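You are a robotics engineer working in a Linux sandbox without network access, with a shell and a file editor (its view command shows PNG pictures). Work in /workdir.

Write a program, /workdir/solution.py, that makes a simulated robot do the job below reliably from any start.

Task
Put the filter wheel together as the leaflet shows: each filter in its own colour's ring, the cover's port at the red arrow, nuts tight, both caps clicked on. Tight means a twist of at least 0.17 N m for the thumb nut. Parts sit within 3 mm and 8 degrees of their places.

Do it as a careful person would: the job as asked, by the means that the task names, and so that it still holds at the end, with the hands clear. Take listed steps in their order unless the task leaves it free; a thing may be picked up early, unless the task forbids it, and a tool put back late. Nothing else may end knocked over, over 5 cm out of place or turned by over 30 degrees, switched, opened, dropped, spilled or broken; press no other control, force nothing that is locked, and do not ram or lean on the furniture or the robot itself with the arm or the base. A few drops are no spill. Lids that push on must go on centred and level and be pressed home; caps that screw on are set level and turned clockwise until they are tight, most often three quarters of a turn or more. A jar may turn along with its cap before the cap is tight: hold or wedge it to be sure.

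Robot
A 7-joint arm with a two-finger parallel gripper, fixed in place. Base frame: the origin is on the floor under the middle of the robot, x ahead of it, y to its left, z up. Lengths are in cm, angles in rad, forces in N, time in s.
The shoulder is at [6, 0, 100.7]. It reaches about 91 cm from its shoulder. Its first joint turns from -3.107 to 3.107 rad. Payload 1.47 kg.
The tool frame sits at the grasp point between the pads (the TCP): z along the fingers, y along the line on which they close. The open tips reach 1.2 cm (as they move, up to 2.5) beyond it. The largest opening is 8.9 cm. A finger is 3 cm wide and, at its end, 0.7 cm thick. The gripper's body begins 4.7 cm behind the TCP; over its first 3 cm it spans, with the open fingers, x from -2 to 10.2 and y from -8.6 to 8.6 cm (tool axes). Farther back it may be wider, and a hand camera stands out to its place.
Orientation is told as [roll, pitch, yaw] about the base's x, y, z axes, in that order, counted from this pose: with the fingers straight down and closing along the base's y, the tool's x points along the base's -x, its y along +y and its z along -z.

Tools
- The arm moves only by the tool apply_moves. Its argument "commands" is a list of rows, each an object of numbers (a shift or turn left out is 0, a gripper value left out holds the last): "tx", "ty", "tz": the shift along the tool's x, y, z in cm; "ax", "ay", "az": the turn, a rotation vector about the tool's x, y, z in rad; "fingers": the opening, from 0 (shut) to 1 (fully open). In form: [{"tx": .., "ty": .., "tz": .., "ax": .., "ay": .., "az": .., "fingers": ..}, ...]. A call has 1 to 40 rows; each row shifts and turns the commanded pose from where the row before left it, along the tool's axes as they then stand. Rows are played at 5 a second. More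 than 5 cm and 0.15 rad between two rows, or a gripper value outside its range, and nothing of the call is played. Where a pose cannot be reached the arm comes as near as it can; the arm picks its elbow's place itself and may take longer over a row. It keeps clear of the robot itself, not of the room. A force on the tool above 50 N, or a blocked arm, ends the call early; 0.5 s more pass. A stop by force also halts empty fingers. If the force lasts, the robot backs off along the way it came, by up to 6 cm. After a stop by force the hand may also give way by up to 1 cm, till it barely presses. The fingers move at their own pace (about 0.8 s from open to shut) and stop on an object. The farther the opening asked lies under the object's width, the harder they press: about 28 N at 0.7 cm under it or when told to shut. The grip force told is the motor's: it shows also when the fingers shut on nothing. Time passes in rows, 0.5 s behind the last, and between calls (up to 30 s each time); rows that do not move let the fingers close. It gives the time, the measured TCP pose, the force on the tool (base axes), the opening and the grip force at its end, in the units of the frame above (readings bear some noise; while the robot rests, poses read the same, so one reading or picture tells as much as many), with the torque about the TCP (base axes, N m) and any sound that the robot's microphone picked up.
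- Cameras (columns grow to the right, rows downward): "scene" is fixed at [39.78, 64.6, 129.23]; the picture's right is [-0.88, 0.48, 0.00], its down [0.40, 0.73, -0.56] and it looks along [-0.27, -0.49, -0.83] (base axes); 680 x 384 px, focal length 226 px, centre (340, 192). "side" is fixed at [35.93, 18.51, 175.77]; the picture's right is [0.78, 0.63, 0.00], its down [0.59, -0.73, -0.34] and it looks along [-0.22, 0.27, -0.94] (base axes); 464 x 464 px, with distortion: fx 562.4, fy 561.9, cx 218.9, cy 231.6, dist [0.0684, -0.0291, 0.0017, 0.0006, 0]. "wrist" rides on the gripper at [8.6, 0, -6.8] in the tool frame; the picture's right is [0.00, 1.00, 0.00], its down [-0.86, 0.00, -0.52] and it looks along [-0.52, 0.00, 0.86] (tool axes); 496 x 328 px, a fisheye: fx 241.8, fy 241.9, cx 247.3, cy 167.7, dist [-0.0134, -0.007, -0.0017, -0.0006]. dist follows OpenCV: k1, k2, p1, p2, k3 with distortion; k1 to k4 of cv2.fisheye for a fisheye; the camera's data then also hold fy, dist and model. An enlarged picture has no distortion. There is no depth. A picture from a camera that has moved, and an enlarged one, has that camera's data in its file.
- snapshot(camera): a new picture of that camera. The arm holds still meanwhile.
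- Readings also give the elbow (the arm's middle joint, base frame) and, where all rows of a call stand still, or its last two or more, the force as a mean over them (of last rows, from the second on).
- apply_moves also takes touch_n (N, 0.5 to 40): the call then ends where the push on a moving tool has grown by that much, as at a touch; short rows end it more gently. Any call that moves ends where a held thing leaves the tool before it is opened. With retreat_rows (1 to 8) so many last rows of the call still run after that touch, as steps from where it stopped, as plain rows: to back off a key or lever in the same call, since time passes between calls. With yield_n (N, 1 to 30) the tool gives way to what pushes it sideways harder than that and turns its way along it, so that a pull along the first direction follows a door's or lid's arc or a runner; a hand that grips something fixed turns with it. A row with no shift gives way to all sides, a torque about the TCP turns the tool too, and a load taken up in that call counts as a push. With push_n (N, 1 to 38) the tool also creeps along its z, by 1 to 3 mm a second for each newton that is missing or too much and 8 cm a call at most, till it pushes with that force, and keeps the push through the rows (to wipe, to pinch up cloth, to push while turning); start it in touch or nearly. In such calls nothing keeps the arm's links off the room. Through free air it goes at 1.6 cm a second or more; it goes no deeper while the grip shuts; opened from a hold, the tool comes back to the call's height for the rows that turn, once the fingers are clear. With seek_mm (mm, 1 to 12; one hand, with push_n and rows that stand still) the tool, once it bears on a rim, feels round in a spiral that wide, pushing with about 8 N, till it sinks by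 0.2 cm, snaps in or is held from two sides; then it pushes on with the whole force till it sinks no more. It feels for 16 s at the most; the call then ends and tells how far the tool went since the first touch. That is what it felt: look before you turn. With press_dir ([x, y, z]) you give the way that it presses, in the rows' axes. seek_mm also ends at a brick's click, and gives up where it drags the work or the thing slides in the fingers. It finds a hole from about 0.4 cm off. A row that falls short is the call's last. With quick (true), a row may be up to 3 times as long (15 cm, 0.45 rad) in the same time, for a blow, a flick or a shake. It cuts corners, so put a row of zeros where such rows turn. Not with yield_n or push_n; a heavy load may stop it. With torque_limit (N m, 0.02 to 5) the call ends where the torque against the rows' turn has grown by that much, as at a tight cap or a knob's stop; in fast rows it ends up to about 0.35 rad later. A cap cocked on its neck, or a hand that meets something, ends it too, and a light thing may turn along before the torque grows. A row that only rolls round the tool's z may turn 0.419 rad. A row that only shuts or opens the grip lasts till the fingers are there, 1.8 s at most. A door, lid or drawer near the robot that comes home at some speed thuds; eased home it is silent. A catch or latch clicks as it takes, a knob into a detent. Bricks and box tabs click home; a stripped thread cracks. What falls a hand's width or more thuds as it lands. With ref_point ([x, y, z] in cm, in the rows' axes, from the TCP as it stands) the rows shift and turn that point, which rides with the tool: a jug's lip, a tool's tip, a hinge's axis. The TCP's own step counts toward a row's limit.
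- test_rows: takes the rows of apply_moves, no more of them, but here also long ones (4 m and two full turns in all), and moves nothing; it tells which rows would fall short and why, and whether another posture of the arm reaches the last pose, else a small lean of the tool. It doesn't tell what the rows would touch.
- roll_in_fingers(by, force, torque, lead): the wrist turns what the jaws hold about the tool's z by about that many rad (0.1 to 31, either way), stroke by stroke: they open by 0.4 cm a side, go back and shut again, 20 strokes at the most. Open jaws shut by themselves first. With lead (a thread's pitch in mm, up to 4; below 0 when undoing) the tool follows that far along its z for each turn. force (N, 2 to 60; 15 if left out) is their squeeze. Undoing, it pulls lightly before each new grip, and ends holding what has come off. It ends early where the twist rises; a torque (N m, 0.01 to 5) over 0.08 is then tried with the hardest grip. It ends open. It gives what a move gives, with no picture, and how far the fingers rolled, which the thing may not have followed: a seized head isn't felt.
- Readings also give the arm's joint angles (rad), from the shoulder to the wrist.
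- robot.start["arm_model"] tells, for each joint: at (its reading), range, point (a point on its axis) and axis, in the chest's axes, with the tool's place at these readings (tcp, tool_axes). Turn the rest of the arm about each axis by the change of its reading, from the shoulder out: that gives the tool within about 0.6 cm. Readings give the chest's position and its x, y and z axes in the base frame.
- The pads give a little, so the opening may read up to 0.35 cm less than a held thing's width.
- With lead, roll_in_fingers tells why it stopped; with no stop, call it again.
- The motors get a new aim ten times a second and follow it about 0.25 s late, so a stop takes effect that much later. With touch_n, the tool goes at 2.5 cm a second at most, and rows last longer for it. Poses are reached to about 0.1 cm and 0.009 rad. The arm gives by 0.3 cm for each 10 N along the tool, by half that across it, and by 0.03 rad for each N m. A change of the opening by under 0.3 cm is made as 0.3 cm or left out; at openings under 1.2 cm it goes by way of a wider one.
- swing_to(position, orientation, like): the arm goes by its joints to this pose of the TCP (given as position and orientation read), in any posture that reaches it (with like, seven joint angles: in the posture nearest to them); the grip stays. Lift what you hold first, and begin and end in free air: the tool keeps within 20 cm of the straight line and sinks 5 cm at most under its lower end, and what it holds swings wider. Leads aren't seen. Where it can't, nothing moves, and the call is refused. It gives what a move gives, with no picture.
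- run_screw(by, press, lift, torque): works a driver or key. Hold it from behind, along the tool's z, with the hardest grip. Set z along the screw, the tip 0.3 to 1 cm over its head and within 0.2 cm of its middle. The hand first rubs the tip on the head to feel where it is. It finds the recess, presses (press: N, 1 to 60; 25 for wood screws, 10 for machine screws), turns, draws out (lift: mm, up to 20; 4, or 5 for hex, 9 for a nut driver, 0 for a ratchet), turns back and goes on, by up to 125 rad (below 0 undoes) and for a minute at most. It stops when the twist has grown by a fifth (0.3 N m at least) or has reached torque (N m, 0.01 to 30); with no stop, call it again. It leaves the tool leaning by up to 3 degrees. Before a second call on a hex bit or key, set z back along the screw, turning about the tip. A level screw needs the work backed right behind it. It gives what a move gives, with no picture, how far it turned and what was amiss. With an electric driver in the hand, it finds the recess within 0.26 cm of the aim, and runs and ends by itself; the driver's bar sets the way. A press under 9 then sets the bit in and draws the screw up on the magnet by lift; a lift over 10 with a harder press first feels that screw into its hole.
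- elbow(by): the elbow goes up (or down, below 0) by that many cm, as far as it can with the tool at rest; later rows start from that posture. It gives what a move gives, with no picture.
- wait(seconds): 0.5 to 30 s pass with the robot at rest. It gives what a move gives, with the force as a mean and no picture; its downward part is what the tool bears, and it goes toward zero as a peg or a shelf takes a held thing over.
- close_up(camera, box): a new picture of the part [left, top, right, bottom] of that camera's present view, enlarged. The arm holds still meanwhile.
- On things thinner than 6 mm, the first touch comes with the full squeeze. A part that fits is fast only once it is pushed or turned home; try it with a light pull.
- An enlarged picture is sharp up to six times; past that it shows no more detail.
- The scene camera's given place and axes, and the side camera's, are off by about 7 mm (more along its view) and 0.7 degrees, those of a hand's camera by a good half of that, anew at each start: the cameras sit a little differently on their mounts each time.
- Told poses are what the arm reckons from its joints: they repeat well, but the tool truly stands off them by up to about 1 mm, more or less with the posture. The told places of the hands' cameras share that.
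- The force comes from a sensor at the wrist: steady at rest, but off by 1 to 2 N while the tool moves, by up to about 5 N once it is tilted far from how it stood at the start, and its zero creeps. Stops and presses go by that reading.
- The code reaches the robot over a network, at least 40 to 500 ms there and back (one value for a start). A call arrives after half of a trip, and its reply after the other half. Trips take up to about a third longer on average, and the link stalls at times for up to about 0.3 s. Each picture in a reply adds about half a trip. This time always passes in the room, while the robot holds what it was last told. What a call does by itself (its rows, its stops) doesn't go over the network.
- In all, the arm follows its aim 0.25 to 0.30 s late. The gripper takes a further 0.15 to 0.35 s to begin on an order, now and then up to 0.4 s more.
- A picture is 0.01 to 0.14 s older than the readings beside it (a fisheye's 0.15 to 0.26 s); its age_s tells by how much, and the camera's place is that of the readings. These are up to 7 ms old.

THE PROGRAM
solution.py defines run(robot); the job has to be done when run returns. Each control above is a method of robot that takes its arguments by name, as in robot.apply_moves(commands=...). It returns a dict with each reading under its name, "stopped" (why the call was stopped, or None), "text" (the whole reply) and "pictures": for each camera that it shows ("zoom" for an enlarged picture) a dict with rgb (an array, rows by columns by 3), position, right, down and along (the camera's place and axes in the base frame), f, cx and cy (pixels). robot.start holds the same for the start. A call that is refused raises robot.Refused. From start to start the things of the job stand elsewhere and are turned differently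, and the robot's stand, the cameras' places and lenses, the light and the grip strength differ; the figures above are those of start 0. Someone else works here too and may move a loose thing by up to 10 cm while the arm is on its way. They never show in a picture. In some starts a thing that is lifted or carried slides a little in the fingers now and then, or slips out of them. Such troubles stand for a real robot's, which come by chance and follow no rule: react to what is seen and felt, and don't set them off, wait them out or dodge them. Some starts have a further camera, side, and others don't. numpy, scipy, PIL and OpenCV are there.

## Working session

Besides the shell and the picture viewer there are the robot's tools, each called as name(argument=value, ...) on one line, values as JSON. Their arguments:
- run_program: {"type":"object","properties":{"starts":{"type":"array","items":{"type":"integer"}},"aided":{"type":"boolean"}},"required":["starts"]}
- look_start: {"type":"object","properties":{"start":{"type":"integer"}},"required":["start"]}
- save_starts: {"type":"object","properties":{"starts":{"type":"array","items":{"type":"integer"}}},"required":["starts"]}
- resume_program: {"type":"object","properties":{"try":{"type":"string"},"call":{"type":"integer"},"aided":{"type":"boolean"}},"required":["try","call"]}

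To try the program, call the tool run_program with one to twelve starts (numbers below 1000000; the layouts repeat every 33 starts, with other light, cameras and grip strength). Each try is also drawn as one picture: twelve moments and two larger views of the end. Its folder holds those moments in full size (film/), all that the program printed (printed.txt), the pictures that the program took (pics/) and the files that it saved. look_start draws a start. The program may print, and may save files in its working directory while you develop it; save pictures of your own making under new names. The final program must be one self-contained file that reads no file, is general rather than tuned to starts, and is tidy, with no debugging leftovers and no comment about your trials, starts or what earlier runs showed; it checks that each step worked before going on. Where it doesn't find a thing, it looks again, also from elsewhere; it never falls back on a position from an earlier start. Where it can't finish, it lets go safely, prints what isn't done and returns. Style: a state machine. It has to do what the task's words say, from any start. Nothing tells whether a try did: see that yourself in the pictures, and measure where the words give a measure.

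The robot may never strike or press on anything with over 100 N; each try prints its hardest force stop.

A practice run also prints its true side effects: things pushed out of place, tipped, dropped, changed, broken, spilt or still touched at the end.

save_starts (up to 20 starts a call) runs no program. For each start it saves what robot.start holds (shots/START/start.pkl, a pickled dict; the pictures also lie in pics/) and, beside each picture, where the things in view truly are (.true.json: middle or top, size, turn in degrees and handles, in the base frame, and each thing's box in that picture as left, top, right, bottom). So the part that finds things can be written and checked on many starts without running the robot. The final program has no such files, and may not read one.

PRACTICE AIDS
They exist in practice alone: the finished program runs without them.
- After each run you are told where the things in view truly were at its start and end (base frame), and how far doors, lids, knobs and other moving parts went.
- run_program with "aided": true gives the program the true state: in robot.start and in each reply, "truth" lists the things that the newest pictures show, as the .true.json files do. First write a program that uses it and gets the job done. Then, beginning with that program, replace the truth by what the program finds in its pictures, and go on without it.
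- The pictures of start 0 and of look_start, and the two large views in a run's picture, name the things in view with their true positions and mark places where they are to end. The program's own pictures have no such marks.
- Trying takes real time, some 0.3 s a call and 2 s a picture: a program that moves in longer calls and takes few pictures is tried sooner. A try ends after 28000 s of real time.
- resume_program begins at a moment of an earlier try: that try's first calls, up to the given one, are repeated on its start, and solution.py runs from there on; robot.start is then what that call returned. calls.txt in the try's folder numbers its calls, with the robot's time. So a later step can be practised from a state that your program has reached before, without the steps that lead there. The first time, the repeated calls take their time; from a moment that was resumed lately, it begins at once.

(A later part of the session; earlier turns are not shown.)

```bash
cd /workdir; cat src/60_job.py | sed -n 1,420p
```

```text
# ----------------------------------------------------------------------- job

class Step:
    """One part and its seat.

    `seat` is the part's final pose in the frame of `host`. The part meets it `mouth` cm higher, and goes in
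    freely until it is `rest` cm short of it.
    """

    def __init__(self, name, part, host, seat, mouth, rest=0.0):
        self.name, self.part, self.host, self.seat, self.mouth, self.rest = name, part, host, seat, mouth, rest


class State(enum.Enum):
    SURVEY = enum.auto()
    READ_DISC = enum.auto()
    READ_BASE = enum.auto()
    APPROACH = enum.auto()
    GRASP = enum.auto()
    BRING_NEARER = enum.auto()
    TURN_OVER = enum.auto()
    NUDGE = enum.auto()
    CARRY = enum.auto()
    ALIGN = enum.auto()
    INSERT = enum.auto()
    PRESS = enum.auto()
    TAMP = enum.auto()
    START_NUT = enum.auto()
    TIGHTEN = enum.auto()
    CHECK = enum.auto()
    FINISH_STEP = enum.auto()
    RECOVER = enum.auto()
    SEARCH = enum.auto()
    REVIEW = enum.auto()
    RETIRE = enum.auto()
    DONE = enum.auto()


def yellowness(colours):
    return tint(colours) @ [0.5, 0.87]


class Job:
    """The state machine. Each state is the method of its name, which returns the next state or raises Trouble."""

    ATTEMPTS = 12  # setbacks in one step before giving up
    TOUCH = 5.0  # N
    UPRIGHT_REACH = 69.5  # from the shoulder, with the fingers straight down
    LEAST_LEAN, MOST_LEAN = -0.4, 1.26  # at which the camera and the wrist still clear the bench
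    GIVE = 0.015  # cm for each N across the tool
    NUT_PITCH = 0.1
    NUT_TWISTS = (0.25, 0.215, 0.185)  # N m; the lower ones are for a grip that slips at the higher

    def __init__(self, robot):
        self.robot, self.arm, self.bench = robot, Arm(robot), Bench()
        self.camera = Camera(self.arm)
        self.scout = Scout(self.arm, self.camera, self.bench)
        self.state, self.ring_colours = State.SURVEY, None
        self.all_steps = self.steps = None  # the latter holds those that are still to do
        self.take = None  # the tool's pose for the grip, in the part's frame
        self.hold = None  # the held part's pose in the tool's frame
        self.failed_grips = []
        self.place_yaw, self.after_grasp = 0.0, State.CARRY
        self.setbacks = self.misses = 0
        self.tamped = self.assembly_in_doubt = False

    def run(self):
        while self.state is not State.DONE:
            try:
                self.state = getattr(self, self.state.name.lower())()
            except (Trouble, self.robot.Refused, ValueError) as trouble:
                print(f"{self.step.name if self.steps else 'looking round'}: {trouble}")
                self.assembly_in_doubt |= State.CARRY.value <= self.state.value <= State.CHECK.value
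                self.state = State.DONE if self.state is State.RETIRE else self.set_back(State.RECOVER)
        left = ["all of it"] if self.steps is None else [step.name for step in self.steps]
        print("Not done: " + ", ".join(left) if left else "The filter wheel is put together.")

    def set_back(self, state):
        self.setbacks += 1
        return state if self.setbacks < self.ATTEMPTS else State.RETIRE

    @property
    def step(self):
        return self.steps[0]

    @property
    def part(self):
        return self.step.part

    @property
    def kind(self):
        return self.part.kind

    @property
    def seat(self):
        return upright(self.step.host.pose(self.step.seat.p), self.step.host.pose.yaw + self.step.seat.yaw)

    # ---- getting to know the kit

    def survey(self):
        arm = self.arm
        self.scout.take_posture()
        for yaw in (0.0, 1.0, -1.0):
            arm.go(hand_down(arm.aim.p, hand_yaw(arm.aim) + yaw), opening=4.4)
            if calibrate_on_fingers(self.camera.close(arm.tool(finger_edges(arm.opening).points)), arm.opening):
                break
        if not self.scout.survey():
            print("Not found: " + ", ".join(kind.name for kind in KIT if self.bench.lacks(kind)))
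            return State.RETIRE
        return State.READ_DISC

    def visit(self, part, height, yaws=(0.0, 1.0, -1.0)):
        """Stands over a part and confirms it there, seeking it first if it has moved."""
        for _ in range(3):
            self.scout.hover(part.pose.p, height, yaws)
            if self.scout.confirm(part):
                return
            if not self.scout.seek(part):
                break
        raise Trouble(f"the {part.kind.name} is not to be found")

    def circle(self, part):
        """Turns the hand over the disc or the cover; gives the views that show it, and its pose in each."""
        self.visit(part, 0.0)
        middle, views, poses = hand_yaw(self.arm.aim), [], []
        starts = [part.pose.shifted([x, y, 0]) for x, y in itertools.product((-0.7, -0.35, 0, 0.35, 0.7), repeat=2)]
        for yaw in (-1.7, 0.0, 1.7):
            self.scout.travel(hand_down(self.arm.within(part.pose.p, 64.0), middle + yaw))
            view = self.camera.close(part.pose(part.kind.outline)).behind(self.bench.obstacles(part))
            result = best_fit([view], part.kind.shape, starts, (1, 1, 1, 0.02, 0.02, 0.1), reaches=(0.35, 0.2, 0.1))
            if result.support > 0.6:
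                views.append(view)
                poses.append(result.pose)
        if len(views) < 2:
            raise Trouble(f"the {part.kind.name} is not where it was")
        return views, poses

    def read_disc(self):
        """Views of the disc from three sides calibrate the camera and show the pin hole and the rings' colours."""
        disc = self.bench.the(DISC)
        views, poses = self.circle(disc)
        result = calibrate_on_part(views, DISC.shape, poses)
        if result.support < 0.7:
            raise Trouble("the views of the disc do not agree")
        self.bench.height = result.pose.p[2]
        disc.pose = self.turn_to_pin_hole(views, upright(result.pose.p, result.pose.yaw))
        for part in self.bench.parts:
            part.pose = part.pose.at_height(self.bench.height)
        paint = 1.73 * heading(np.linspace(0, 2 * np.pi, 40)) + DISC_TOP * UP
        self.ring_colours = [own_tint(np.concatenate([view.colours(disc.pose(paint + centre)) for view in views]))
                             for centre in RING_RADIUS * heading(RING_ANGLES)]
        return State.READ_BASE

    @staticmethod
    def turn_to_pin_hole(views, pose):
        """Of the six poses that fit the disc's rings, the one that fits the brass ring too."""
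        brass = 0.38 * heading(np.linspace(0, 2 * np.pi, 24)) + [PIN_RADIUS, 0, DISC_TOP]
        views = [view.behind([(Shape(DISC.shape.solids[1]), pose)]) for view in views]
        poses = [pose @ upright((0, 0, 0), angle) for angle in SIXTHS]
        scores = [np.mean([yellowness(view.colours(pose(brass))).sum() / 24 for view in views]) for pose in poses]
        if max(scores) < np.median(scores) + 0.1:
            raise Trouble("the disc's brass ring does not show")
        return poses[int(np.argmax(scores))]

    def read_base(self):
        """Finds the red arrow, which tells the base's front from its back, and the drive pin."""
        base = self.bench.the(BASE)
        arrows = [[(x, side * y, BASE_TOP) for x in (-0.15, 0, 0.15) for y in (7.5, 7.3, 7.1)] for side in (-1, 1)]
        pins = PIN_RADIUS * heading(SIXTHS) + (PLATE_TOP + np.linspace(0.2, 1.0, 5))[:, None, None] * UP
        arrow_scores = pin_scores = 0
        for yaw in (0.8, -0.8):
            self.visit(base, 19.0, (yaw, -yaw, 0.0))
            view = self.camera.close(base.pose(BASE.outline))
            arrow_scores += np.array([tint(view.colours(base.pose(arrow)))[:, 0].sum() for arrow in arrows])
            view = self.camera.close(base.pose(1.5 * DUST_CAP.outline + PLATE_TOP * UP))
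            pin_scores += yellowness(view.sample(view.pixels(base.pose(pins)))).mean(0)
        if pin_scores.max() < np.median(pin_scores) + 0.15 or abs(arrow_scores[0] - arrow_scores[1]) < 0.5:
            raise Trouble("the base's drive pin or red arrow does not show")
        pin = SIXTHS[pin_scores.argmax()]
        if arrow_scores[1] > arrow_scores[0]:
            base.pose, pin = base.pose @ upright((0, 0, 0), np.pi), pin + np.pi
        self.all_steps = self.lay_down_steps(pin)
        self.steps, self.setbacks = list(self.all_steps), 0
        return State.APPROACH

    def lay_down_steps(self, pin):
        """The steps in the leaflet's order, with the drive pin at that angle on the base."""
        bench, filters = self.bench, self.bench.all(FILTER)
        base, disc, cover = bench.the(BASE), bench.the(DISC), bench.the(COVER)
        _, order = linear_sum_assignment([[np.linalg.norm(part.colour - ring) for part in filters]
                                          for ring in self.ring_colours])
        steps = [Step("disc onto the shaft", disc, base, upright(PLATE_TOP * UP, pin), SHAFT_TOP - PLATE_TOP),
                 Step("shaft cap", bench.the(SHAFT_CAP), disc, Pose(HUB_TOP * UP), 0.94, 0.24)]
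        for number, (index, angle) in enumerate(zip(order, RING_ANGLES), 1):
            pocket = Pose(RING_RADIUS * heading(angle) + POCKET_FLOOR * UP)
            steps.append(Step(f"filter {number}", filters[index], disc, pocket, 0.52, 0.05))
        steps.append(Step("cover", cover, base, Pose(BASE_TOP * UP), 2.1))
        for number, (nut, x) in enumerate(zip(bench.all(NUT), (POST_X, -POST_X)), 1):
            steps.append(Step(f"thumb nut {number}", nut, base, Pose((x, 0, BASE_TOP + COVER_TOP)), 0.9, 0.66))
        steps.append(Step("dust cap", bench.the(DUST_CAP), cover, Pose(PORT + (PORT_TOP - 0.94) * UP), 0.94, 0.14))
        return steps

    # ---- fetching a part

    def gripping(self, pose, yaw, lean=0.0):
        """The tool's pose that grips the part standing at `pose`; a leaning hand uses its fingers' lower corner."""
        kind, yaw = self.kind, yaw - pose.yaw
        if not lean:
            return pose @ hand_down(kind.grip + tip_depth(kind.width) * UP, yaw)
        grip = 0.2 * UP if kind.is_round else kind.grip
        return pose @ hand_down(grip + 0.5 * np.sin(lean) * UP, yaw, lean) @ Pose((1.0, 0, -tip_depth(kind.width)))

    def gripping_tipped(self, yaw, lean, jut):
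        """The grip on a part that juts so far beyond the fingers' rear edge, as long as its middle is on the pads.

        The hand leans back only so far that the pads still hold.
        """
        kind, pose, tips = self.kind, self.part.pose, tip_depth(self.kind.width)
        middle, outline = pose(kind.middle), pose(kind.outline)
        back = min(1.0, 1.4 + jut - ((outline - middle) @ heading(yaw)).max())
        grip = hand_down(middle, yaw, lean) @ Pose((back, 0, 0.6 - tips))
        grip = grip.raised(max(0, outline[:, 2].min() - grip(hand_outline(kind.width))[:, 2].min()))
        on_pads = np.mean(grip.inv(pose(kind.core))[:, 2] < tips - 0.3)
        return grip if on_pads > 0.4 or lean >= 0 else self.gripping_tipped(yaw, lean + 0.05, jut)

    def way_in(self, grip):
        """The direction from which the fingers come to a grip."""
        return -grip.R[:, 2] if self.after_grasp is State.TURN_OVER else UP

    def awkwardness(self, grips, opening):
        """For each of the tool's poses at one place, how close it comes to other things or to the wrist's limit.

        A grip that has failed there before counts as awkward too.
        """
        outline, middle = hand_outline(opening), self.arm.roll_free_yaw(grips[0].p)
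        points = np.array([grip(outline) + np.multiply.outer([[0.6], [2.5], [4.4]], self.way_in(grip))
                           for grip in grips])
        room = np.minimum(self.bench.clearance(points, self.part), points[..., 2] - self.bench.height).min((1, 2))
        rolls = np.abs([wrap(hand_yaw(grip) - middle) for grip in grips])
        failures = [sum(np.linalg.norm(grip.R - failed.R) < 0.7 and np.linalg.norm(grip.p - failed.p) < 2
                        for failed in self.failed_grips) for grip in grips]
        return 12 * np.maximum(0.7 - room, 0) ** 2 + np.maximum(rolls - 1.3, 0) ** 2 + 6 * np.array(failures)

    def hemmed_in(self):
        """Whether other things leave no room to take a small part from straight above."""
        grips = [self.gripping(self.part.pose, yaw) for yaw in np.radians(np.arange(0, 360, 10))]
        return self.kind.is_round and self.awkwardness(grips, self.kind.width + 1.2).min() > 5

    def upright_grips(self):
        """Ways to take the part and to seat it, the best first: the grip, and the hand's yaw at the seat."""
        kind, pose, seat = self.kind, self.part.pose, self.seat
        turns = np.radians(np.arange(0, 360, 10))
        take_yaws, place_yaws = pose.yaw + turns, seat.yaw + turns
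        grips = [self.gripping(pose, yaw) for yaw in take_yaws]
        take = self.awkwardness(grips, kind.width + 1.2)
        place = self.awkwardness([self.gripping(seat, yaw) for yaw in place_yaws], kind.width + 0.7)
        if kind is NUT:
            place = 2 * wrap(place_yaws - self.arm.roll_free_yaw(seat.p) - 2.0) ** 2  # leaves room to start the nut
        if kind is COVER:
            take = take + 12 * np.sin(turns) ** 2  # jaws that close towards its middle keep it level
        costs = take[:, None] + place + 0.05 * np.abs(wrap(take_yaws[:, None] - place_yaws))
        if not kind.is_round:
            costs = costs + 1e3 * (1 - np.eye(len(turns)))
        for _ in range(5):
            i, j = np.unravel_index(costs.argmin(), costs.shape)
            yield grips[i], place_yaws[j]
            near_take, near_place = (np.abs(wrap(turns - turns[k])) < 0.5 for k in (i, j))
            costs = costs + 3 * near_take[:, None] + 3 * near_place

    def leaning_grips(self):
        """Ways to take a far part with the hand leaning outwards, the least lean first."""
        pose, turns = self.part.pose, np.radians(np.arange(-40, 41, 10))
        for lean in (0.2, 0.35, 0.5, 0.65, 0.8):
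            grips = [self.gripping(pose, yaw, lean) for yaw in self.arm.bearing(pose.p) - np.pi + turns]
            yield grips[np.argmin(self.awkwardness(grips, self.kind.width + 1.2) + 2 * turns ** 2)], None

    def righting(self, hold):
        """The hand's lean at which a part held that way comes nearest to upright, and the tilt that is left.

        A part that gets only a little beyond lying on its side is laid on its side, or it would rock back.
        """
        level, ends = np.arctan2(hold.R[0, 2], -hold.R[2, 2]), 2 if self.kind is FILTER else 1
        leans = np.clip([level - np.pi, level, level + np.pi], self.LEAST_LEAN, self.MOST_LEAN)
        tilts = np.abs(wrap(ends * (leans - level))) / ends
        lean, tilt = leans[tilts.argmin()], tilts.min()
        return lean - np.sign(lean) * max(0, np.pi / 2 - tilt) * (tilt > 1.1), tilt

    def righting_grips(self):
        """Ways to take a tipped part, best with its top towards the camera: laying the hand over then raises that."""
        pose = self.part.pose
        turns = np.radians(np.arange(0, 360, 15 if np.sin(pose.tilt) < 0.14 else 180))
        yaws = np.arctan2(-pose.R[1, 2], -pose.R[0, 2]) + turns
        grips = [self.gripping_tipped(yaw, lean, jut)
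                 for jut, lean, yaw in itertools.product((0.2, 2.0), (self.LEAST_LEAN, 0.0, 0.3, 0.6), yaws)]
        costs = self.awkwardness(grips, self.kind.width + 1.2)
        costs += [4 * self.righting(grip.inv @ pose)[1] for grip in grips]
        return [(grips[index], None) for index in np.argsort(costs)[:16:1 + len(turns) // 12]]

    def plan(self):
        """Chooses a grip from which the arm can go on to the seat, or else stand the part up or bring it nearer."""
        arm, route, pose = self.arm, self.scout.route, self.part.pose
        grips, self.after_grasp = self.upright_grips, State.CARRY
        if arm.reach(pose(self.kind.grip)) > self.UPRIGHT_REACH:
            grips, self.after_grasp = self.leaning_grips, State.BRING_NEARER
        if self.bench.askew(self.part) or self.hemmed_in():
            grips, self.after_grasp = self.righting_grips if self.kind.is_round else grips, State.TURN_OVER
        for attempt in range(2):
            for grip, self.place_yaw in grips():
                onward = [grip.shifted(1.5 * heading(arm.bearing(grip.p)))]
                if self.after_grasp is State.CARRY:
                    goal = self.gripping(self.seat, self.place_yaw)
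                    onward = [*route(goal, (grip.inv @ pose)(self.kind.outline), grip), goal]
                if arm.can_reach(*route(grip), grip, *onward):
                    self.take = pose.inv @ grip
                    return grip
            if not attempt:
                self.scout.take_posture()
        self.part.there = False
        raise Trouble("no way to reach both the part and its seat")

    def approach(self):
        part = self.part
        may_hide_it = not part.kind.is_round and (not part.there or self.bench.askew(part))
        if part.mounted or self.assembly_in_doubt and not may_hide_it:
            return State.REVIEW
        if not part.there:
            return State.SEARCH
        if part.kind.is_round and len(self.failed_grips) % 3 == 2:  # two grips, then a push, and so on
            return State.NUDGE
        self.scout.travel(self.plan(), opening=self.kind.width + 1.2)
        if not self.scout.confirm(part):
            raise Trouble("the part is not where it was")
        return State.GRASP

    def holding(self):
        return self.arm.reading["grasp_force"] > 5 and -0.35 < self.arm.opening - self.kind.width < 0.25

    def check_hold(self):
        if not self.holding():
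            self.hold, self.part.pose = None, self.part.pose.shifted((self.arm.tool.p - self.part.pose.p) * [1, 1, 0])
            raise Trouble("the part has slipped out of the fingers")

    def grasp(self):
        """Lowers the fingers round the part, looks once more, shuts them, and lifts it a little."""
        arm, part = self.arm, self.part
        grip = part.pose @ self.take
        out = self.way_in(grip)
        self.failed_grips.append(grip)
        arm.go(grip.level_with(arm.aim, out), grip.shifted(0.7 * out), touch_n=self.TOUCH, step=0.5)
        if not self.scout.confirm(part, near=True):
            raise Trouble("the part is not where it was")
        grip = part.pose @ self.take
        arm.move(grip.level_with(arm.aim, out), grip, touch_n=self.TOUCH, step=0.2, still=3)
        if arm.tool.p[2] > grip.p[2] + 0.3:
            raise Trouble("the fingers met something on the way down")
        arm.set_fingers(self.kind.width - 1.0)
        if not self.holding():
            raise Trouble("the fingers did not close on the part")
        self.hold = arm.tool.inv @ part.pose
        self.hold.p[1] -= self.hold(self.kind.grip)[1]
        part.there, self.misses, self.tamped, self.failed_grips = False, 0, False, []
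        if not self.lift(1.0) and np.linalg.norm(self.seat.inv(part.pose.p)[:2]) < 0.4:
            return self.leave_on_seat()
        return self.after_grasp

    def lift(self, by, way=UP):
        """Lifts the held part gently; False if something holds it down."""
        lifted = self.arm.move(self.arm.aim.shifted(by * way / way[2]), touch_n=self.TOUCH + 2, step=0.25)
        self.check_hold()
        return lifted

    def leave_on_seat(self):
        """Lets go of a part that is fast on its seat already."""
        self.let_go(self.seat.raised(self.lift_of_part()))
        return State.TIGHTEN if self.kind is NUT else State.TAMP if self.kind.is_round else State.CHECK

    def let_go(self, pose, gap=0.7):
        self.arm.set_fingers(self.kind.width + gap)
        self.bench.move(self.part, pose)
        self.hold = None

    def free_spots(self, lean):
        """The tool's poses that set the held part on the bench, the nearest free ones within easy reach first."""
        arm, bench, middle = self.arm, self.bench, self.hold(self.kind.middle)
        outline = np.r_[hand_outline(self.kind.width + 1.2), self.hold(self.kind.outline), self.hold(self.kind.core)]
        wrist_hangs_low = lean is None and self.after_grasp is State.BRING_NEARER
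        bulk = np.r_[outline, Box((-13, -5, -30), (0, 5, -19)).outline()] if wrist_hangs_low else outline
        here, goals, costs = arm.aim(middle), [], []
        for place in np.concatenate([np.linspace(here, spot, 9)[1:] for spot in bench.spots] + [[here]]):
            sideways = [hand_down(place, arm.bearing(place) + side, lean or 0.0) for side in (-np.pi / 2, np.pi / 2)]
            crowded = self.part.tipped * max(0, 12 - bench.clearance(np.r_[place[:2], bench.height + 6]))
            for hand in [Pose(place, arm.aim.R)] if lean is None else sideways:
                goal = hand @ Pose(-middle)
                goals.append(goal.raised(bench.height - goal(outline)[:, 2].min()))
                cramped = max(0, 2.0 - bench.clearance(goals[-1](bulk)).min())
                far = arm.reach(goal(self.hold(self.kind.grip))) - self.UPRIGHT_REACH + (3 if lean is None else 11)
                effort = np.linalg.norm((place - here)[:2]) + 2 * np.linalg.norm(hand.R - arm.aim.R)
                costs.append(effort + 3 * crowded + 30 * (cramped + cramped ** 3 + max(0, far)))
        return [goals[index] for index in np.argsort(costs)]

    def set_down(self, route, lean=None):
        """Sets the held part on a free spot, with the hand as it is or laid over to one side by `lean`."""
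        arm, load = self.arm, self.hold(self.kind.outline)
        for goal in self.free_spots(lean)[:60:4]:
            way = route(goal, load)
            if arm.can_reach(*way, goal):
                break
        else:
            raise Trouble("no free spot can be reached")
        arrived = arm.move(*way, step=2.0)
        self.check_hold()
        if not arrived:
            raise Trouble("the way to a free spot was cut short")
        arm.move(goal.at_height(arm.aim.p[2]), goal.raised(-1.2), touch_n=self.TOUCH - 1, step=0.3)
        self.check_hold()
        pose, stands = goal @ self.hold, not self.part.tipped
        self.let_go(upright(pose.p, pose.yaw).at_height(self.bench.height), gap=2.0)
        self.part.there = stands

    def bring_nearer(self):
```

```bash
cd /workdir; for r in runs/031_start* runs/032_start*; do grep -B1 "^== APPROACH" $r/trace.txt | grep "any_way\[3\]" | sed "s#^#$r #" | cut -c1-160; done; echo; echo all-high; cat runs/031_start*/trace.txt runs/032_start*/trace.txt | grep "any_way\[3\]" | grep -o "s=[0-9.]*" | sort | uniq -c | awk '{printf "%s:%s ", $2,$1}'
```

```text
runs/031_start11       any_way[3] filter from [56.01 45.44 74.94] s=0.99 n=348 mid=[56.01 45.44 74.8 ] tilt=0.01
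runs/031_start11       any_way[3] filter from [29.13 49.05 79.9 ] s=0.98 n=312 mid=[29.16 48.98 79.9 ] tilt=0.00
runs/031_start11       any_way[3] filter from [22.39 45.94 80.11] s=0.97 n=315 mid=[22.4  45.86 79.91] tilt=3.14
runs/031_start11       any_way[3] filter from [28.16 46.1  79.95] s=0.95 n=315 mid=[28.21 46.08 79.91] tilt=3.14
runs/031_start15       any_way[3] thumb nut from [20.48 53.5  83.29] s=0.98 n=372 mid=[20.47 53.58 83.42] tilt=0.01
runs/031_start15       any_way[3] dust cap from [16.04 52.74 83.18] s=0.87 n=405 mid=[16.01 52.7  83.17] tilt=3.14
runs/031_start15       any_way[3] dust cap from [-3.   38.29 76.2 ] s=0.87 n=359 mid=[-3.05 38.3  76.24] tilt=1.57
runs/031_start15       any_way[3] dust cap from [-2.73 38.17 74.66] s=0.97 n=242 mid=[-2.76 38.19 74.69] tilt=0.01
runs/031_start18       any_way[3] thumb nut from [43.16 50.32 74.56] s=0.89 n=393 mid=[43.12 50.37 74.68] tilt=3.14
runs/031_start18       any_way[3] thumb nut from [-1.48 55.79 75.46] s=0.92 n=430 mid=[-1.47 55.77 75.33] tilt=1.57
runs/031_start18       any_way[3] thumb nut from [-1.28 55.8  74.83] s=0.92 n=370 mid=[-1.3  55.84 75.06] tilt=0.01
runs/031_start18       any_way[3] thumb nut from [30.52 46.67 83.12] s=0.98 n=372 mid=[30.57 46.73 83.44] tilt=0.00
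runs/031_start19       any_way[3] shaft cap from [26.89 48.55 74.87] s=0.97 n=245 mid=[26.99 48.44 74.66] tilt=0.00
runs/031_start19       any_way[3] filter from [42.51 51.7  75.4 ] s=0.99 n=367 mid=[42.16 51.71 75.98] tilt=0.00
runs/031_start19       any_way[3] filter from [30.7  38.41 75.29] s=0.95 n=382 mid=[30.66 38.52 75.51] tilt=1.58
runs/031_start19       any_way[3] filter from [31.42 37.78 74.84] s=0.96 n=366 mid=[31.42 37.75 74.82] tilt=0.01
runs/031_start20       any_way[3] filter from [23.4  48.21 78.71] s=0.98 n=390 mid=[23.42 48.22 78.77] tilt=3.14
runs/031_start20       any_way[3] filter from [30.55 57.72 75.27] s=0.95 n=390 mid=[30.55 57.62 74.77] tilt=3.14
runs/031_start20       any_way[3] filter from [17.39 44.29 78.72] s=0.98 n=389 mid=[17.43 44.29 78.76] tilt=3.14
runs/031_start20       any_way[3] filter from [35.76 50.83 75.25] s=0.96 n=366 mid=[35.8  50.71 74.78] tilt=0.01
runs/031_start21       any_way[3] thumb nut from [25.07 52.53 78.71] s=0.96 n=369 mid=[24.99 52.61 79.04] tilt=0.00
runs/031_start21       any_way[3] thumb nut from [32.96 56.15 74.83] s=0.93 n=368 mid=[32.93 56.21 75.04] tilt=0.01
runs/031_start21       any_way[3] dust cap from [22.37 58.51 75.42] s=0.90 n=201 mid=[22.34 58.37 74.73] tilt=0.00
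runs/031_start21       any_way[3] dust cap from [13.15 55.04 83.46] s=0.88 n=200 mid=[15.31 54.63 83.08] tilt=0.00
runs/031_start22       any_way[3] filter from [13.05 47.82 75.3 ] s=0.97 n=363 mid=[13.08 47.73 74.78] tilt=0.00
runs/031_start22       any_way[3] filter from [30.91 46.73 81.27] s=0.91 n=294 mid=[30.96 46.18 79.39] tilt=0.00
runs/031_start22       any_way[3] filter from [30.8  48.56 80.44] s=0.96 n=363 mid=[30.7  48.47 80.37] tilt=2.72
runs/031_start22       any_way[3] filter from [ 5.72 42.44 74.79] s=0.96 n=365 mid=[ 5.72 42.42 74.73] tilt=0.00
runs/031_start22       any_way[3] filter from [19.84 68.55 74.69] s=0.99 n=366 mid=[19.86 68.56 74.71] tilt=3.14
runs/031_start23       any_way[3] shaft cap from [15.43 56.95 79.71] s=1.00 n=251 mid=[17.3  57.13 78.7 ] tilt=0.00
runs/031_start23       any_way[3] filter from [14.47 55.63 80.29] s=0.98 n=329 mid=[14.63 55.52 79.93] tilt=0.01
runs/031_start24       any_way[3] dust cap from [32.93 34.8  83.87] s=0.86 n=246 mid=[32.95 34.86 83.96] tilt=0.01
runs/031_start24       any_way[3] dust cap from [32.97 34.88 83.88] s=0.87 n=246 mid=[32.97 34.89 83.94] tilt=0.01
runs/031_start24       any_way[3] dust cap from [32.96 34.85 83.9 ] s=0.85 n=245 mid=[32.96 34.87 83.97] tilt=0.01
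runs/031_start25       any_way[3] filter from [32.78 54.04 75.29] s=0.99 n=366 mid=[32.81 53.98 74.8 ] tilt=0.01
runs/031_start25       any_way[3] filter from [15.17 44.71 79.21] s=0.97 n=327 mid=[15.14 44.83 79.43] tilt=0.59
runs/031_start3       any_way[3] shaft cap from [47.88 41.77 75.12] s=0.94 n=333 mid=[47.84 41.81 75.04] tilt=1.57
runs/031_start3       any_way[3] shaft cap from [33.17 36.77 74.65] s=0.96 n=366 mid=[33.18 36.79 74.7 ] tilt=3.14
runs/031_start3       any_way[3] shaft cap from [37.65 39.98 74.65] s=0.96 n=366 mid=[37.63 40.   74.7 ] tilt=3.14
runs/031_start3       any_way[3] shaft cap from [32.5  36.87 75.14] s=0.99 n=295 mid=[32.47 36.88 75.08] tilt=1.57
runs/031_start3       any_way[3] shaft cap from [32.67 36.47 74.58] s=0.98 n=249 mid=[32.66 36.49 74.63] tilt=0.00
runs/031_start3       any_way[3] dust cap from [33.58 53.47 76.13] s=0.87 n=359 mid=[33.63 53.51 76.23] tilt=1.57
runs/031_start3       any_way[3] dust cap from [34.7  53.11 74.73] s=0.98 n=404 mid=[34.71 53.11 74.75] tilt=3.14
runs/031_start3       any_way[3] dust cap from [33.1  53.1  76.05] s=0.89 n=318 mid=[33.22 53.11 76.24] tilt=1.57
runs/031_start3       any_way[3] dust cap from [34.51 52.7  74.67] s=0.98 n=243 mid=[34.53 52.69 74.63] tilt=0.00
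runs/031_start9       any_way[3] filter from [18.81 56.95 75.23] s=0.92 n=366 mid=[18.83 56.84 74.75] tilt=0.01
runs/031_start9       any_way[3] filter from [ 9.88 62.24 79.41] s=0.83 n=301 mid=[ 9.83 62.28 79.6 ] tilt=0.84
runs/031_start9       any_way[3] filter from [34.66 42.02 74.73] s=0.95 n=366 mid=[34.63 42.1  74.75] tilt=0.01
runs/031_start9       any_way[3] filter from [ 6.66 60.56 81.5 ] s=0.95 n=311 mid=[ 7.22 60.79 79.85] tilt=0.00
runs/032_start13       any_way[3] filter from [48.31 48.63 75.32] s=0.90 n=320 mid=[48.28 48.72 75.5 ] tilt=1.57
runs/032_start13       any_way[3] filter from [13.55 52.36 74.89] s=0.94 n=389 mid=[13.58 52.35 74.82] tilt=3.13
runs/032_start13       any_way[3] filter from [37.06 45.3  79.18] s=0.99 n=383 mid=[37.12 45.41 79.34] tilt=2.68
runs/032_start13       any_way[3] filter from [46.6  34.31 74.79] s=1.00 n=389 mid=[46.62 34.3  74.83] tilt=3.13
runs/032_start13       any_way[3] filter from [47.55 26.69 75.23] s=0.96 n=367 mid=[47.54 26.56 74.85] tilt=0.01
runs/032_start19       any_way[3] shaft cap from [26.23 48.79 74.88] s=0.98 n=205 mid=[26.25 48.74 74.76] tilt=0.00
runs/032_start19       any_way[3] filter from [42.54 51.83 75.46] s=0.97 n=373 mid=[42.5  51.82 75.69] tilt=0.97
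runs/032_start19       any_way[3] filter from [32.44 50.17 75.29] s=0.99 n=366 mid=[32.4  50.1  74.89] tilt=0.01
runs/032_start19       any_way[3] filter from [33.4  42.28 74.89] s=0.97 n=344 mid=[33.41 42.28 74.87] tilt=0.01
runs/032_start19       any_way[3] filter from [28.33 36.09 74.73] s=0.98 n=389 mid=[28.35 36.15 74.82] tilt=3.12
runs/032_start19       any_way[3] filter from [21.23 45.58 80.9 ] s=0.96 n=359 mid=[21.23 45.54 80.84] tilt=3.14
runs/032_start19       any_way[3] filter from [30.79 46.35 75.28] s=0.96 n=390 mid=[30.79 46.25 74.88] tilt=3.14
runs/032_start23       any_way[3] shaft cap from [18.21 58.1  78.75] s=0.99 n=251 mid=[18.21 58.1  78.7 ] tilt=0.00
runs/032_start23       any_way[3] filter from [44.86 61.71 74.81] s=0.99 n=365 mid=[44.8  61.66 74.82] tilt=3.13
runs/032_start23       any_way[3] filter from [15.37 55.94 79.95] s=0.98 n=341 mid=[15.36 55.91 79.93] tilt=0.01
runs/032_start23       any_way[3] filter from [14.66 52.27 79.92] s=0.99 n=315 mid=[14.65 52.27 79.93] tilt=3.14
runs/032_start23       any_way[3] filter from [ 9.52 48.1  80.02] s=0.97 n=312 mid=[ 9.54 48.06 79.94] tilt=0.00
runs/032_start25       any_way[3] filter from [32.85 53.9  75.23] s=0.96 n=389 mid=[32.77 54.16 74.79] tilt=3.13
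runs/032_start25       any_way[3] filter from [14.74 43.89 79.33] s=0.95 n=344 mid=[14.7 44.  79.5] tilt=0.71
runs/032_start25       any_way[3] filter from [-13.99  36.77  75.31] s=0.95 n=366 mid=[-13.9   36.74  74.84] tilt=0.00
runs/032_start25       any_way[3] filter from [13.87 40.94 78.76] s=0.99 n=382 mid=[13.87 41.01 78.81] tilt=3.13
runs/032_start25       any_way[3] filter from [16.42 49.8  78.77] s=0.93 n=389 mid=[16.41 49.85 78.81] tilt=3.14
runs/032_start26       any_way[3] filter from [51.24 23.92 80.38] s=0.95 n=359 mid=[51.28 23.99 80.57] tilt=0.63
runs/032_start26       any_way[3] filter from [26.17 29.36 74.89] s=0.95 n=368 mid=[26.17 29.34 74.8 ] tilt=0.00
runs/032_start26       any_way[3] filter from [52.62 26.54 81.74] s=0.63 n=399 mid=[53.02 26.62 81.96] tilt=1.22
runs/032_start26       any_way[3] filter from [52.83 26.28 81.5 ] s=0.62 n=395 mid=[53.26 26.12 82.32] tilt=1.22
runs/032_start27       any_way[3] thumb nut from [28.07 53.66 78.36] s=0.89 n=461 mid=[28.09 53.71 78.59] tilt=3.14
runs/032_start27       any_way[3] thumb nut from [-3.49 38.91 75.47] s=0.94 n=430 mid=[-3.51 38.88 75.29] tilt=1.57
runs/032_start27       any_way[3] thumb nut from [-3.82 38.75 74.8 ] s=0.94 n=369 mid=[-3.81 38.8  75.  ] tilt=0.01
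runs/032_start27       any_way[3] dust cap from [20.31 50.4  83.48] s=0.92 n=192 mid=[20.29 50.24 83.02] tilt=0.00

all-high
s=0.25:1 s=0.26:2 s=0.32:1 s=0.34:1 s=0.35:5 s=0.36:4 s=0.37:3 s=0.38:4 s=0.39:5 s=0.40:8 s=0.41:8 s=0.42:7 s=0.43:10 s=0.44:6 s=0.45:9 s=0.46:7 s=0.47:1 s=0.48:3 s=0.49:4 s=0.50:1 s=0.52:1 s=0.53:1 s=0.54:1 s=0.55:1 s=0.56:1 s=0.57:2 s=0.59:1 s=0.62:1 s=0.63:3 s=0.64:1 s=0.65:1 s=0.73:1 s=0.83:1 s=0.85:1 s=0.86:1 s=0.87:4 s=0.88:1 s=0.89:3 s=0.90:2 s=0.91:1 s=0.92:4 s=0.93:2 s=0.94:4 s=0.95:10 s=0.96:11 s=0.97:8 s=0.98:13 s=0.99:11 s=1.00:2 
```

```bash
cd /workdir; cat src/60_job.py | sed -n 420,730p
```

```text
    def bring_nearer(self):
        self.set_down(self.scout.low_route)
        return self.set_back(State.APPROACH)

    def turn_over(self):
        """Sets a part that lay askew down on the bench, turned towards upright by a quarter turn at the most."""
        small, aim = self.kind.is_round, self.arm.aim
        height = (aim @ self.hold)(self.kind.outline)[:, 2].min() - self.bench.height
        if not small or height > BASE_TOP:  # it has to come clear of the posts, the shaft and the cover's ears
            if not self.lift(max(0.3, STUD_TOP + 0.5 - height), self.way_in(aim) if small else UP):
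                raise Trouble("the part is caught on something")
        self.set_down(self.scout.low_route, self.righting(self.hold)[0])
        return self.set_back(State.RECOVER)

    def pushes(self, far):
        """Ways to push the part so far with the shut fingertips, as the tool's first and last pose, the best first."""
        bench, part = self.bench, self.part
        middle, outline, pushes, costs = part.pose(self.kind.middle), part.pose(self.kind.outline), [], []
        for yaw, depth in itertools.product(np.radians(np.arange(0, 360, 15)), (0.35, 0.8, 1.3)):
            way, tips = heading(yaw), np.r_[middle[:2], outline[:, 2].max() - depth]
            tips -= way * (((middle - outline) @ way).max() + 0.9)
            sides = yaw + np.array([-0.5, 0.5]) * np.pi
            side = sides[np.abs(wrap(sides - np.pi - self.arm.bearing(tips))).argmin()]
            pushes.append([hand_down(tips + tip_depth(0.0) * UP + share * far * way, side) for share in (0, 1)])
            swept = outline + 0.3 * UP + np.linspace(0, far, 5)[:, None, None] * way
            blocked = max(0, -bench.clearance(swept, part).min())
            costs.append(20 * blocked - min(4.0, bench.clearance(middle + far * way + 2 * UP, part)) - depth)
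        costs = costs + sum(self.awkwardness(poses, 0.0) for poses in zip(*pushes))
        return [pushes[index] for index in np.argsort(costs)]

    def nudge(self):
        """Pushes a small part that the fingers cannot get round to where there is more room."""
        arm, part, pushes = self.arm, self.part, self.pushes(2.7)[:8]
        start, end = next((push for push in pushes if arm.can_reach(*self.scout.route(push[0]), *push)), pushes[0])
        self.failed_grips.append(start)
        self.scout.travel(start, opening=0.0)
        above = arm.aim
        if arm.move(start, touch_n=self.TOUCH, step=0.5, still=2):
            arm.move(end, touch_n=self.TOUCH - 1, step=0.3)
            part.pose, part.there, self.assembly_in_doubt = part.pose.shifted(arm.aim.p - start.p), False, True
        arm.go(arm.aim.shifted(0.4 * unit(start.p - end.p)), above, step=1.0)
        return self.set_back(State.RECOVER)

    def carry(self):
        route = self.scout.low_route(self.seating(self.step.mouth + 2.5), self.hold(self.kind.outline))
        arrived = self.arm.move(*route, step=2.1, still=3)
        self.check_hold()
        if not arrived:
            raise Trouble("the way to the seat was cut short")
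        self.arm.mind_elbow()
        return State.ALIGN

    # ---- seating it

    def seating(self, lift):
        """The tool's pose that holds the part upright, `lift` cm above its seat."""
        seat = self.seat
        if self.kind.is_round:
            seat = upright(seat.p, (hand_down(seat.p, self.place_yaw) @ self.hold).yaw)
        return seat.raised(lift) @ self.hold.inv

    def lift_of_part(self):
        """How far the held part is above its final place."""
        return self.seat.inv((self.arm.tool @ self.hold).p)[2]

    def measure_hold(self, view):
        """Finds how the part sits in the fingers, where it may have slid or turned."""
        kind, tool, free = self.kind, view.tool, not self.kind.is_round
        slack = (0.03, 0.02, 0.08, 0.004, 0.004, 0.01 * free)
        result = fit([view], kind.shape, tool @ self.hold, slack, (0.12, 0.08, 0.05), frame=tool.R)
        if result.support < 0.85:
            middle = Pose(self.hold(kind.grip))
            slides = itertools.product(0.3 * np.arange(-2, 3), 0.3 * np.arange(-2, 4), (-0.1, 0, 0.1) if free else (0,))
            starts = [tool @ middle @ Pose((x, 0, z), turn(yaw * UP)) @ middle.inv @ self.hold for x, z, yaw in slides]
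            slack = (0.3, 0.03 + 0.4 * free, 0.3, 0.004 + 0.02 * free, 0.05, 0.05 * free)
            slid = best_fit([view], kind.shape, starts, slack, reaches=(0.25, 0.15, 0.08, 0.05), frame=tool.R)
            result = slid if slid.support > result.support + 0.08 else result
        if result.support < 0.55:
            raise Trouble("it cannot be seen how the part sits in the fingers")
        self.hold = tool.inv @ result.pose

    def measure_seat(self, view):
        """Corrects the place of the assembly by what shows of it round the seat."""
        view = view.behind([(self.kind.shape, view.tool @ self.hold)])
        mark = {NUT: self.bench.the(COVER), COVER: self.bench.the(DISC)}.get(self.kind, self.step.host)
        slack = (0.2, 0.2, 0.06, 0, 0, 0.03 if mark.kind is DISC else 0.002)
        result = self.scout.fit_part(view, mark, [mark.pose], slack, reaches=(0.25, 0.15, 0.08, 0.05))
        if result.count <= 30:
            return
        if result.support < 0.45:
            raise Trouble("the seat is not where it was")
        off = result.pose.p - mark.pose.p
        if self.kind is NUT:  # the cover has play on the studs, so only a larger miss tells of them
            off = unit(off) * max(0, np.linalg.norm(off) - 0.25)
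        self.bench.shift_assembly(off)
        mark.pose = Pose(mark.pose.p, result.pose.R)

    def align(self):
        """Looks at the part and its seat together, and again from nearer, bringing the one straight above the other."""
        for lift, within in ((self.step.mouth + 1.2, 0.16), (self.step.mouth + 0.3, 0.05)):
            around = self.seat(self.kind.outline * [1.2, 1.2, 0] + 1.5 * unit(self.kind.outline * [1, 1, 0]))
            view = self.camera.close(np.r_[(self.arm.tool @ self.hold)(self.kind.outline), around])
            self.measure_hold(view)
            self.measure_seat(view)
            goal = self.seating(lift)
            above = goal.at_height(max(goal.p[2], self.arm.aim.p[2]))
            try:
                self.arm.go(above, goal, within=within, touch_n=self.TOUCH, step=0.5)
            finally:
                self.check_hold()
        return State.INSERT

    def insert(self):
        arm, step, rest = self.arm, self.step, self.step.rest
        if self.kind is FILTER:
            rest = max(rest, step.mouth - (self.hold.p[2] - tip_depth(arm.opening)))  # the fingertips meet the disc
            if rest > step.mouth - 0.15:
                raise Trouble("the filter sits too high in the fingers")
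        deep_enough = rest + min(0.22 if self.kind.is_round else 0.4, 0.6 * (step.mouth - rest))
        for push in (self.TOUCH + 3 * (not self.kind.is_round), self.TOUCH + 3):  # a chamfer may brake it once
            arm.move(self.seating(rest - 0.35), touch_n=push, step=0.15)
            if self.kind is NUT or not self.holding() or self.lift_of_part() <= deep_enough:
                break
        if self.misses and self.holding() and (self.kind is NUT or self.lift_of_part() > deep_enough):
            arm.note(self.robot.apply_moves(commands=[{"tz": 0.0}] * 5, push_n=8, seek_mm=3))
        self.check_hold()
        if self.kind is NUT and self.lift_of_part() < step.mouth + 0.3:
            return State.START_NUT
        if self.lift_of_part() > deep_enough + 0.05 * self.misses:
            return self.try_again("the part does not go in")
        if self.kind in CAPS:
            return State.PRESS
        self.let_go(self.seat)
        return State.CHECK

    def try_again(self, reason):
        self.misses += 1
        if not self.lift(max(0.3, self.step.mouth + 2.5 - self.lift_of_part())):
            return self.leave_on_seat()
        self.arm.go(self.arm.aim)
        if self.misses > 2:
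            raise Trouble(reason)
        return State.ALIGN

    def press(self):
        """Pushes a cap home while holding it, and listens for its click."""
        self.arm.move(self.arm.aim.raised(-1.0), touch_n=15, step=0.12)
        clicked = any(sound in str(self.arm.reading.get("heard")) for sound in ("snap", "click"))
        self.let_go(self.seat)
        return State.CHECK if clicked else State.TAMP

    def tamp(self):
        """Presses a part home from above, with the shut fingertips."""
        arm = self.arm
        top = hand_down(self.seat.p + (self.kind.height + tip_depth(0.0)) * UP, self.place_yaw)
        above = max(arm.aim.p[2], top.p[2] + 2.0)
        arm.go(arm.aim.at_height(above), top.at_height(above), top.raised(2.0), step=1.0)
        arm.set_fingers(0.0)
        arm.move(top.raised(-1.3), touch_n=8 if self.kind is FILTER else 28, step=0.15)
        arm.go(top.raised(1.0), step=1.0)
        arm.set_fingers(self.kind.width + 0.7)
        self.tamped = True
        return State.CHECK

    def start_nut(self):
        """Turns the nut onto its stud without letting go, and makes sure by a light pull that it has caught."""
        arm, ease = self.arm, -0.06 * UP
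        for _ in range(3):
            start = arm.aim.shifted(ease)
            axis = Pose((start @ self.hold).p)
            arm.move(*(axis @ upright(-angle / (2 * np.pi) * self.NUT_PITCH * UP, -angle) @ axis.inv @ start
                       for angle in np.arange(0, 1.41, 0.139)), still=3)
            ease = arm.force * [1, 1, 0] * self.GIVE
        arm.move(arm.aim.shifted(ease))
        if arm.move(arm.aim.raised(1.0), touch_n=4 + float(np.clip(arm.force[2], 0, 4)), step=0.08):
            return self.try_again("the nut does not catch its thread")
        self.check_hold()
        self.step.seat.p[:2] = self.step.host.pose.inv((arm.tool @ self.hold).p)[:2]  # the nut shows where the stud is
        return self.leave_on_seat()

    def tighten(self):
        """Rolls the nut down until the twist rises twice running."""
        arm, twists, stops = self.arm, list(self.NUT_TWISTS), 0
        for _ in range(10):
            back = max(0, arm.joints[6] - 1.5)  # leaves the last joint room to turn on
            arm.go(hand_down(arm.aim.p, hand_yaw(arm.aim) + back))
            arm.mind_elbow()
            pose = self.find_on_seat(0.02)
            lift = self.seat.inv(pose.p)[2]
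            if stops == 2:
                if lift > 0.3:
                    raise Trouble("the nut jams on its way down")
                return State.FINISH_STEP
            grip = self.gripping(upright(pose.p), hand_yaw(arm.aim))
            arm.go(grip.at_height(max(grip.p[2], arm.aim.p[2])), grip, within=0.07, step=1.0)
            by = np.clip(2 * np.pi * lift / self.NUT_PITCH + 5, 7, 31)
            arm.note(self.robot.roll_in_fingers(by=float(by), force=15, torque=twists[0], lead=10 * self.NUT_PITCH))
            stops = stops + 1 if "twist" in str(arm.reading["stopped"]) else 0
            if not stops and lift < 0.14 and len(twists) > 1:
                twists.pop(0)
        raise Trouble("the nut does not get tight")

    def find_on_seat(self, lean):
        """Looks for the part on or above its seat, if need be from other sides too, and gives its pose."""
        seat, kind, mouth = self.seat, self.kind, self.step.mouth
        for look in range(3):
            if look:
                self.scout.hover(seat.p, 0.0, (0.8 * (-1) ** look, 0.0))
            view = self.camera.close(np.r_[seat(kind.outline), seat.raised(mouth)(kind.outline)])
            for spread, play, enough in (((0.0,), 0.06, 0.8), ((-0.25, 0.0, 0.25), 0.15, 0.6)):
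                shifts = itertools.product(spread, spread, np.arange(0, mouth + 0.1, 0.25))
                starts = [seat.shifted(shift) for shift in shifts]
                slack = (play, play, 0.3, lean, lean, 0 if kind.is_round else 0.05)
                result = self.scout.fit_part(view, self.part, starts, slack, reaches=(0.2, 0.12, 0.08, 0.05))
                if result.support > enough:
                    self.bench.move(self.part, result.pose)
                    return result.pose
        self.part.pose, self.part.there = seat, False
        raise Trouble("the part is not on its seat")

    def check(self):
        """Lifts the hand off the part and sees whether that sits in its place."""
        self.arm.go(self.arm.aim.at_height(self.gripping(self.seat, 0.0).p[2] + 3.0), step=1.0)
        off = self.seat.inv @ self.find_on_seat(0.04)
        may_tamp = self.kind.is_round and not self.tamped
        if may_tamp and (off.p[2] > 0.18 or off.tilt > 0.06):
            return State.TAMP
        turned = not self.kind.is_round and abs(off.yaw) > 0.08
        if np.linalg.norm(off.p[:2]) > 0.25 or off.p[2] > 0.3 or off.tilt > 0.1 or turned:
            raise Trouble("the part does not sit right")
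        return State.FINISH_STEP

    def finish_step(self):
        self.part.pose = upright(self.part.pose.p, self.part.pose.yaw).at_height(self.seat.p[2])
        self.part.mounted, self.setbacks = True, 0
        self.steps.pop(0)
        return State.APPROACH if self.steps else State.RETIRE

    # ---- troubles and the end

    def clear_hand(self):
        """Puts back what the hand holds, and lifts it above all the parts."""
        if self.hold is not None and self.holding():
            if self.lift(1.5):
                self.set_down(self.scout.route)
            else:
                self.let_go(self.arm.tool @ self.hold)
        self.hold = None
        if self.steps and (self.arm.opening < self.kind.width or self.arm.reading["grasp_force"] > 5):
            self.arm.set_fingers(min(max(self.arm.opening, self.kind.width) + 1.0, Arm.FULL_OPENING))
        self.arm.mind_elbow()
        if self.bench.height is not None:
            self.arm.go(self.arm.aim.at_height(max(self.arm.aim.p[2], self.scout.cruise_height())), step=2.0)

    def recover(self):
        self.clear_hand()
        return State.SURVEY if self.steps is None else State.APPROACH

    def search(self):
        """Finds the part again; the disc or the cover is then measured from three sides, since it may lean."""
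        part = self.part
        if not self.scout.seek(part):
            self.setbacks += 3  # a search of the whole bench is not worth many repeats
            raise Trouble("the part is not to be found")
        if not part.kind.is_round:
            try:
                views, poses = self.circle(part)
                pose = fit(views, part.kind.shape, poses[1], [1] * 3 + [0.05] * 3, (0.15, 0.1, 0.07, 0.05)).pose
                pose = pose if pose.tilt > 0.03 else upright(pose.p, pose.yaw)
                part.pose = self.turn_to_pin_hole(views, pose) if part.kind is DISC else pose
            except Trouble:
                part.there = False
                raise
        return State.APPROACH

    def review(self):
        """After a mishap, makes sure of the base's place, and of each filter again if the cover is to go on next."""
        base, scout = self.bench.the(BASE), self.scout
        if self.part.mounted:
            scout.hover(self.seat.p, 0.0, (0.0, 1.0, -1.0))
            self.arm.set_fingers(self.kind.width + 0.7)
            self.part.mounted, self.tamped, self.place_yaw = False, False, hand_yaw(self.arm.aim)
            return State.CHECK
        scout.hover(base.pose.p, 19.0, (0.0, 1.0, -1.0))
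        if not scout.confirm(base):
            scout.seek(base)
        base.there, self.assembly_in_doubt = True, False  # if it is not made out, something lies on it
        if self.kind is COVER:
            self.steps[:0] = [step for step in self.all_steps if step.part.kind is FILTER]
        return State.APPROACH

    def retire(self):
        """Leaves the hand empty and well above the bench."""
        arm = self.arm
        try:
            self.clear_hand()
        except Trouble:
            if self.hold is not None:
                arm.move(arm.aim.at_height(self.bench.height), touch_n=self.TOUCH, step=0.3)
                self.let_go(arm.tool @ self.hold)
            self.clear_hand()
        arm.go(arm.drawn_in.raised(6.0))
        return State.DONE


def run(robot):
    Job(robot).run()
```

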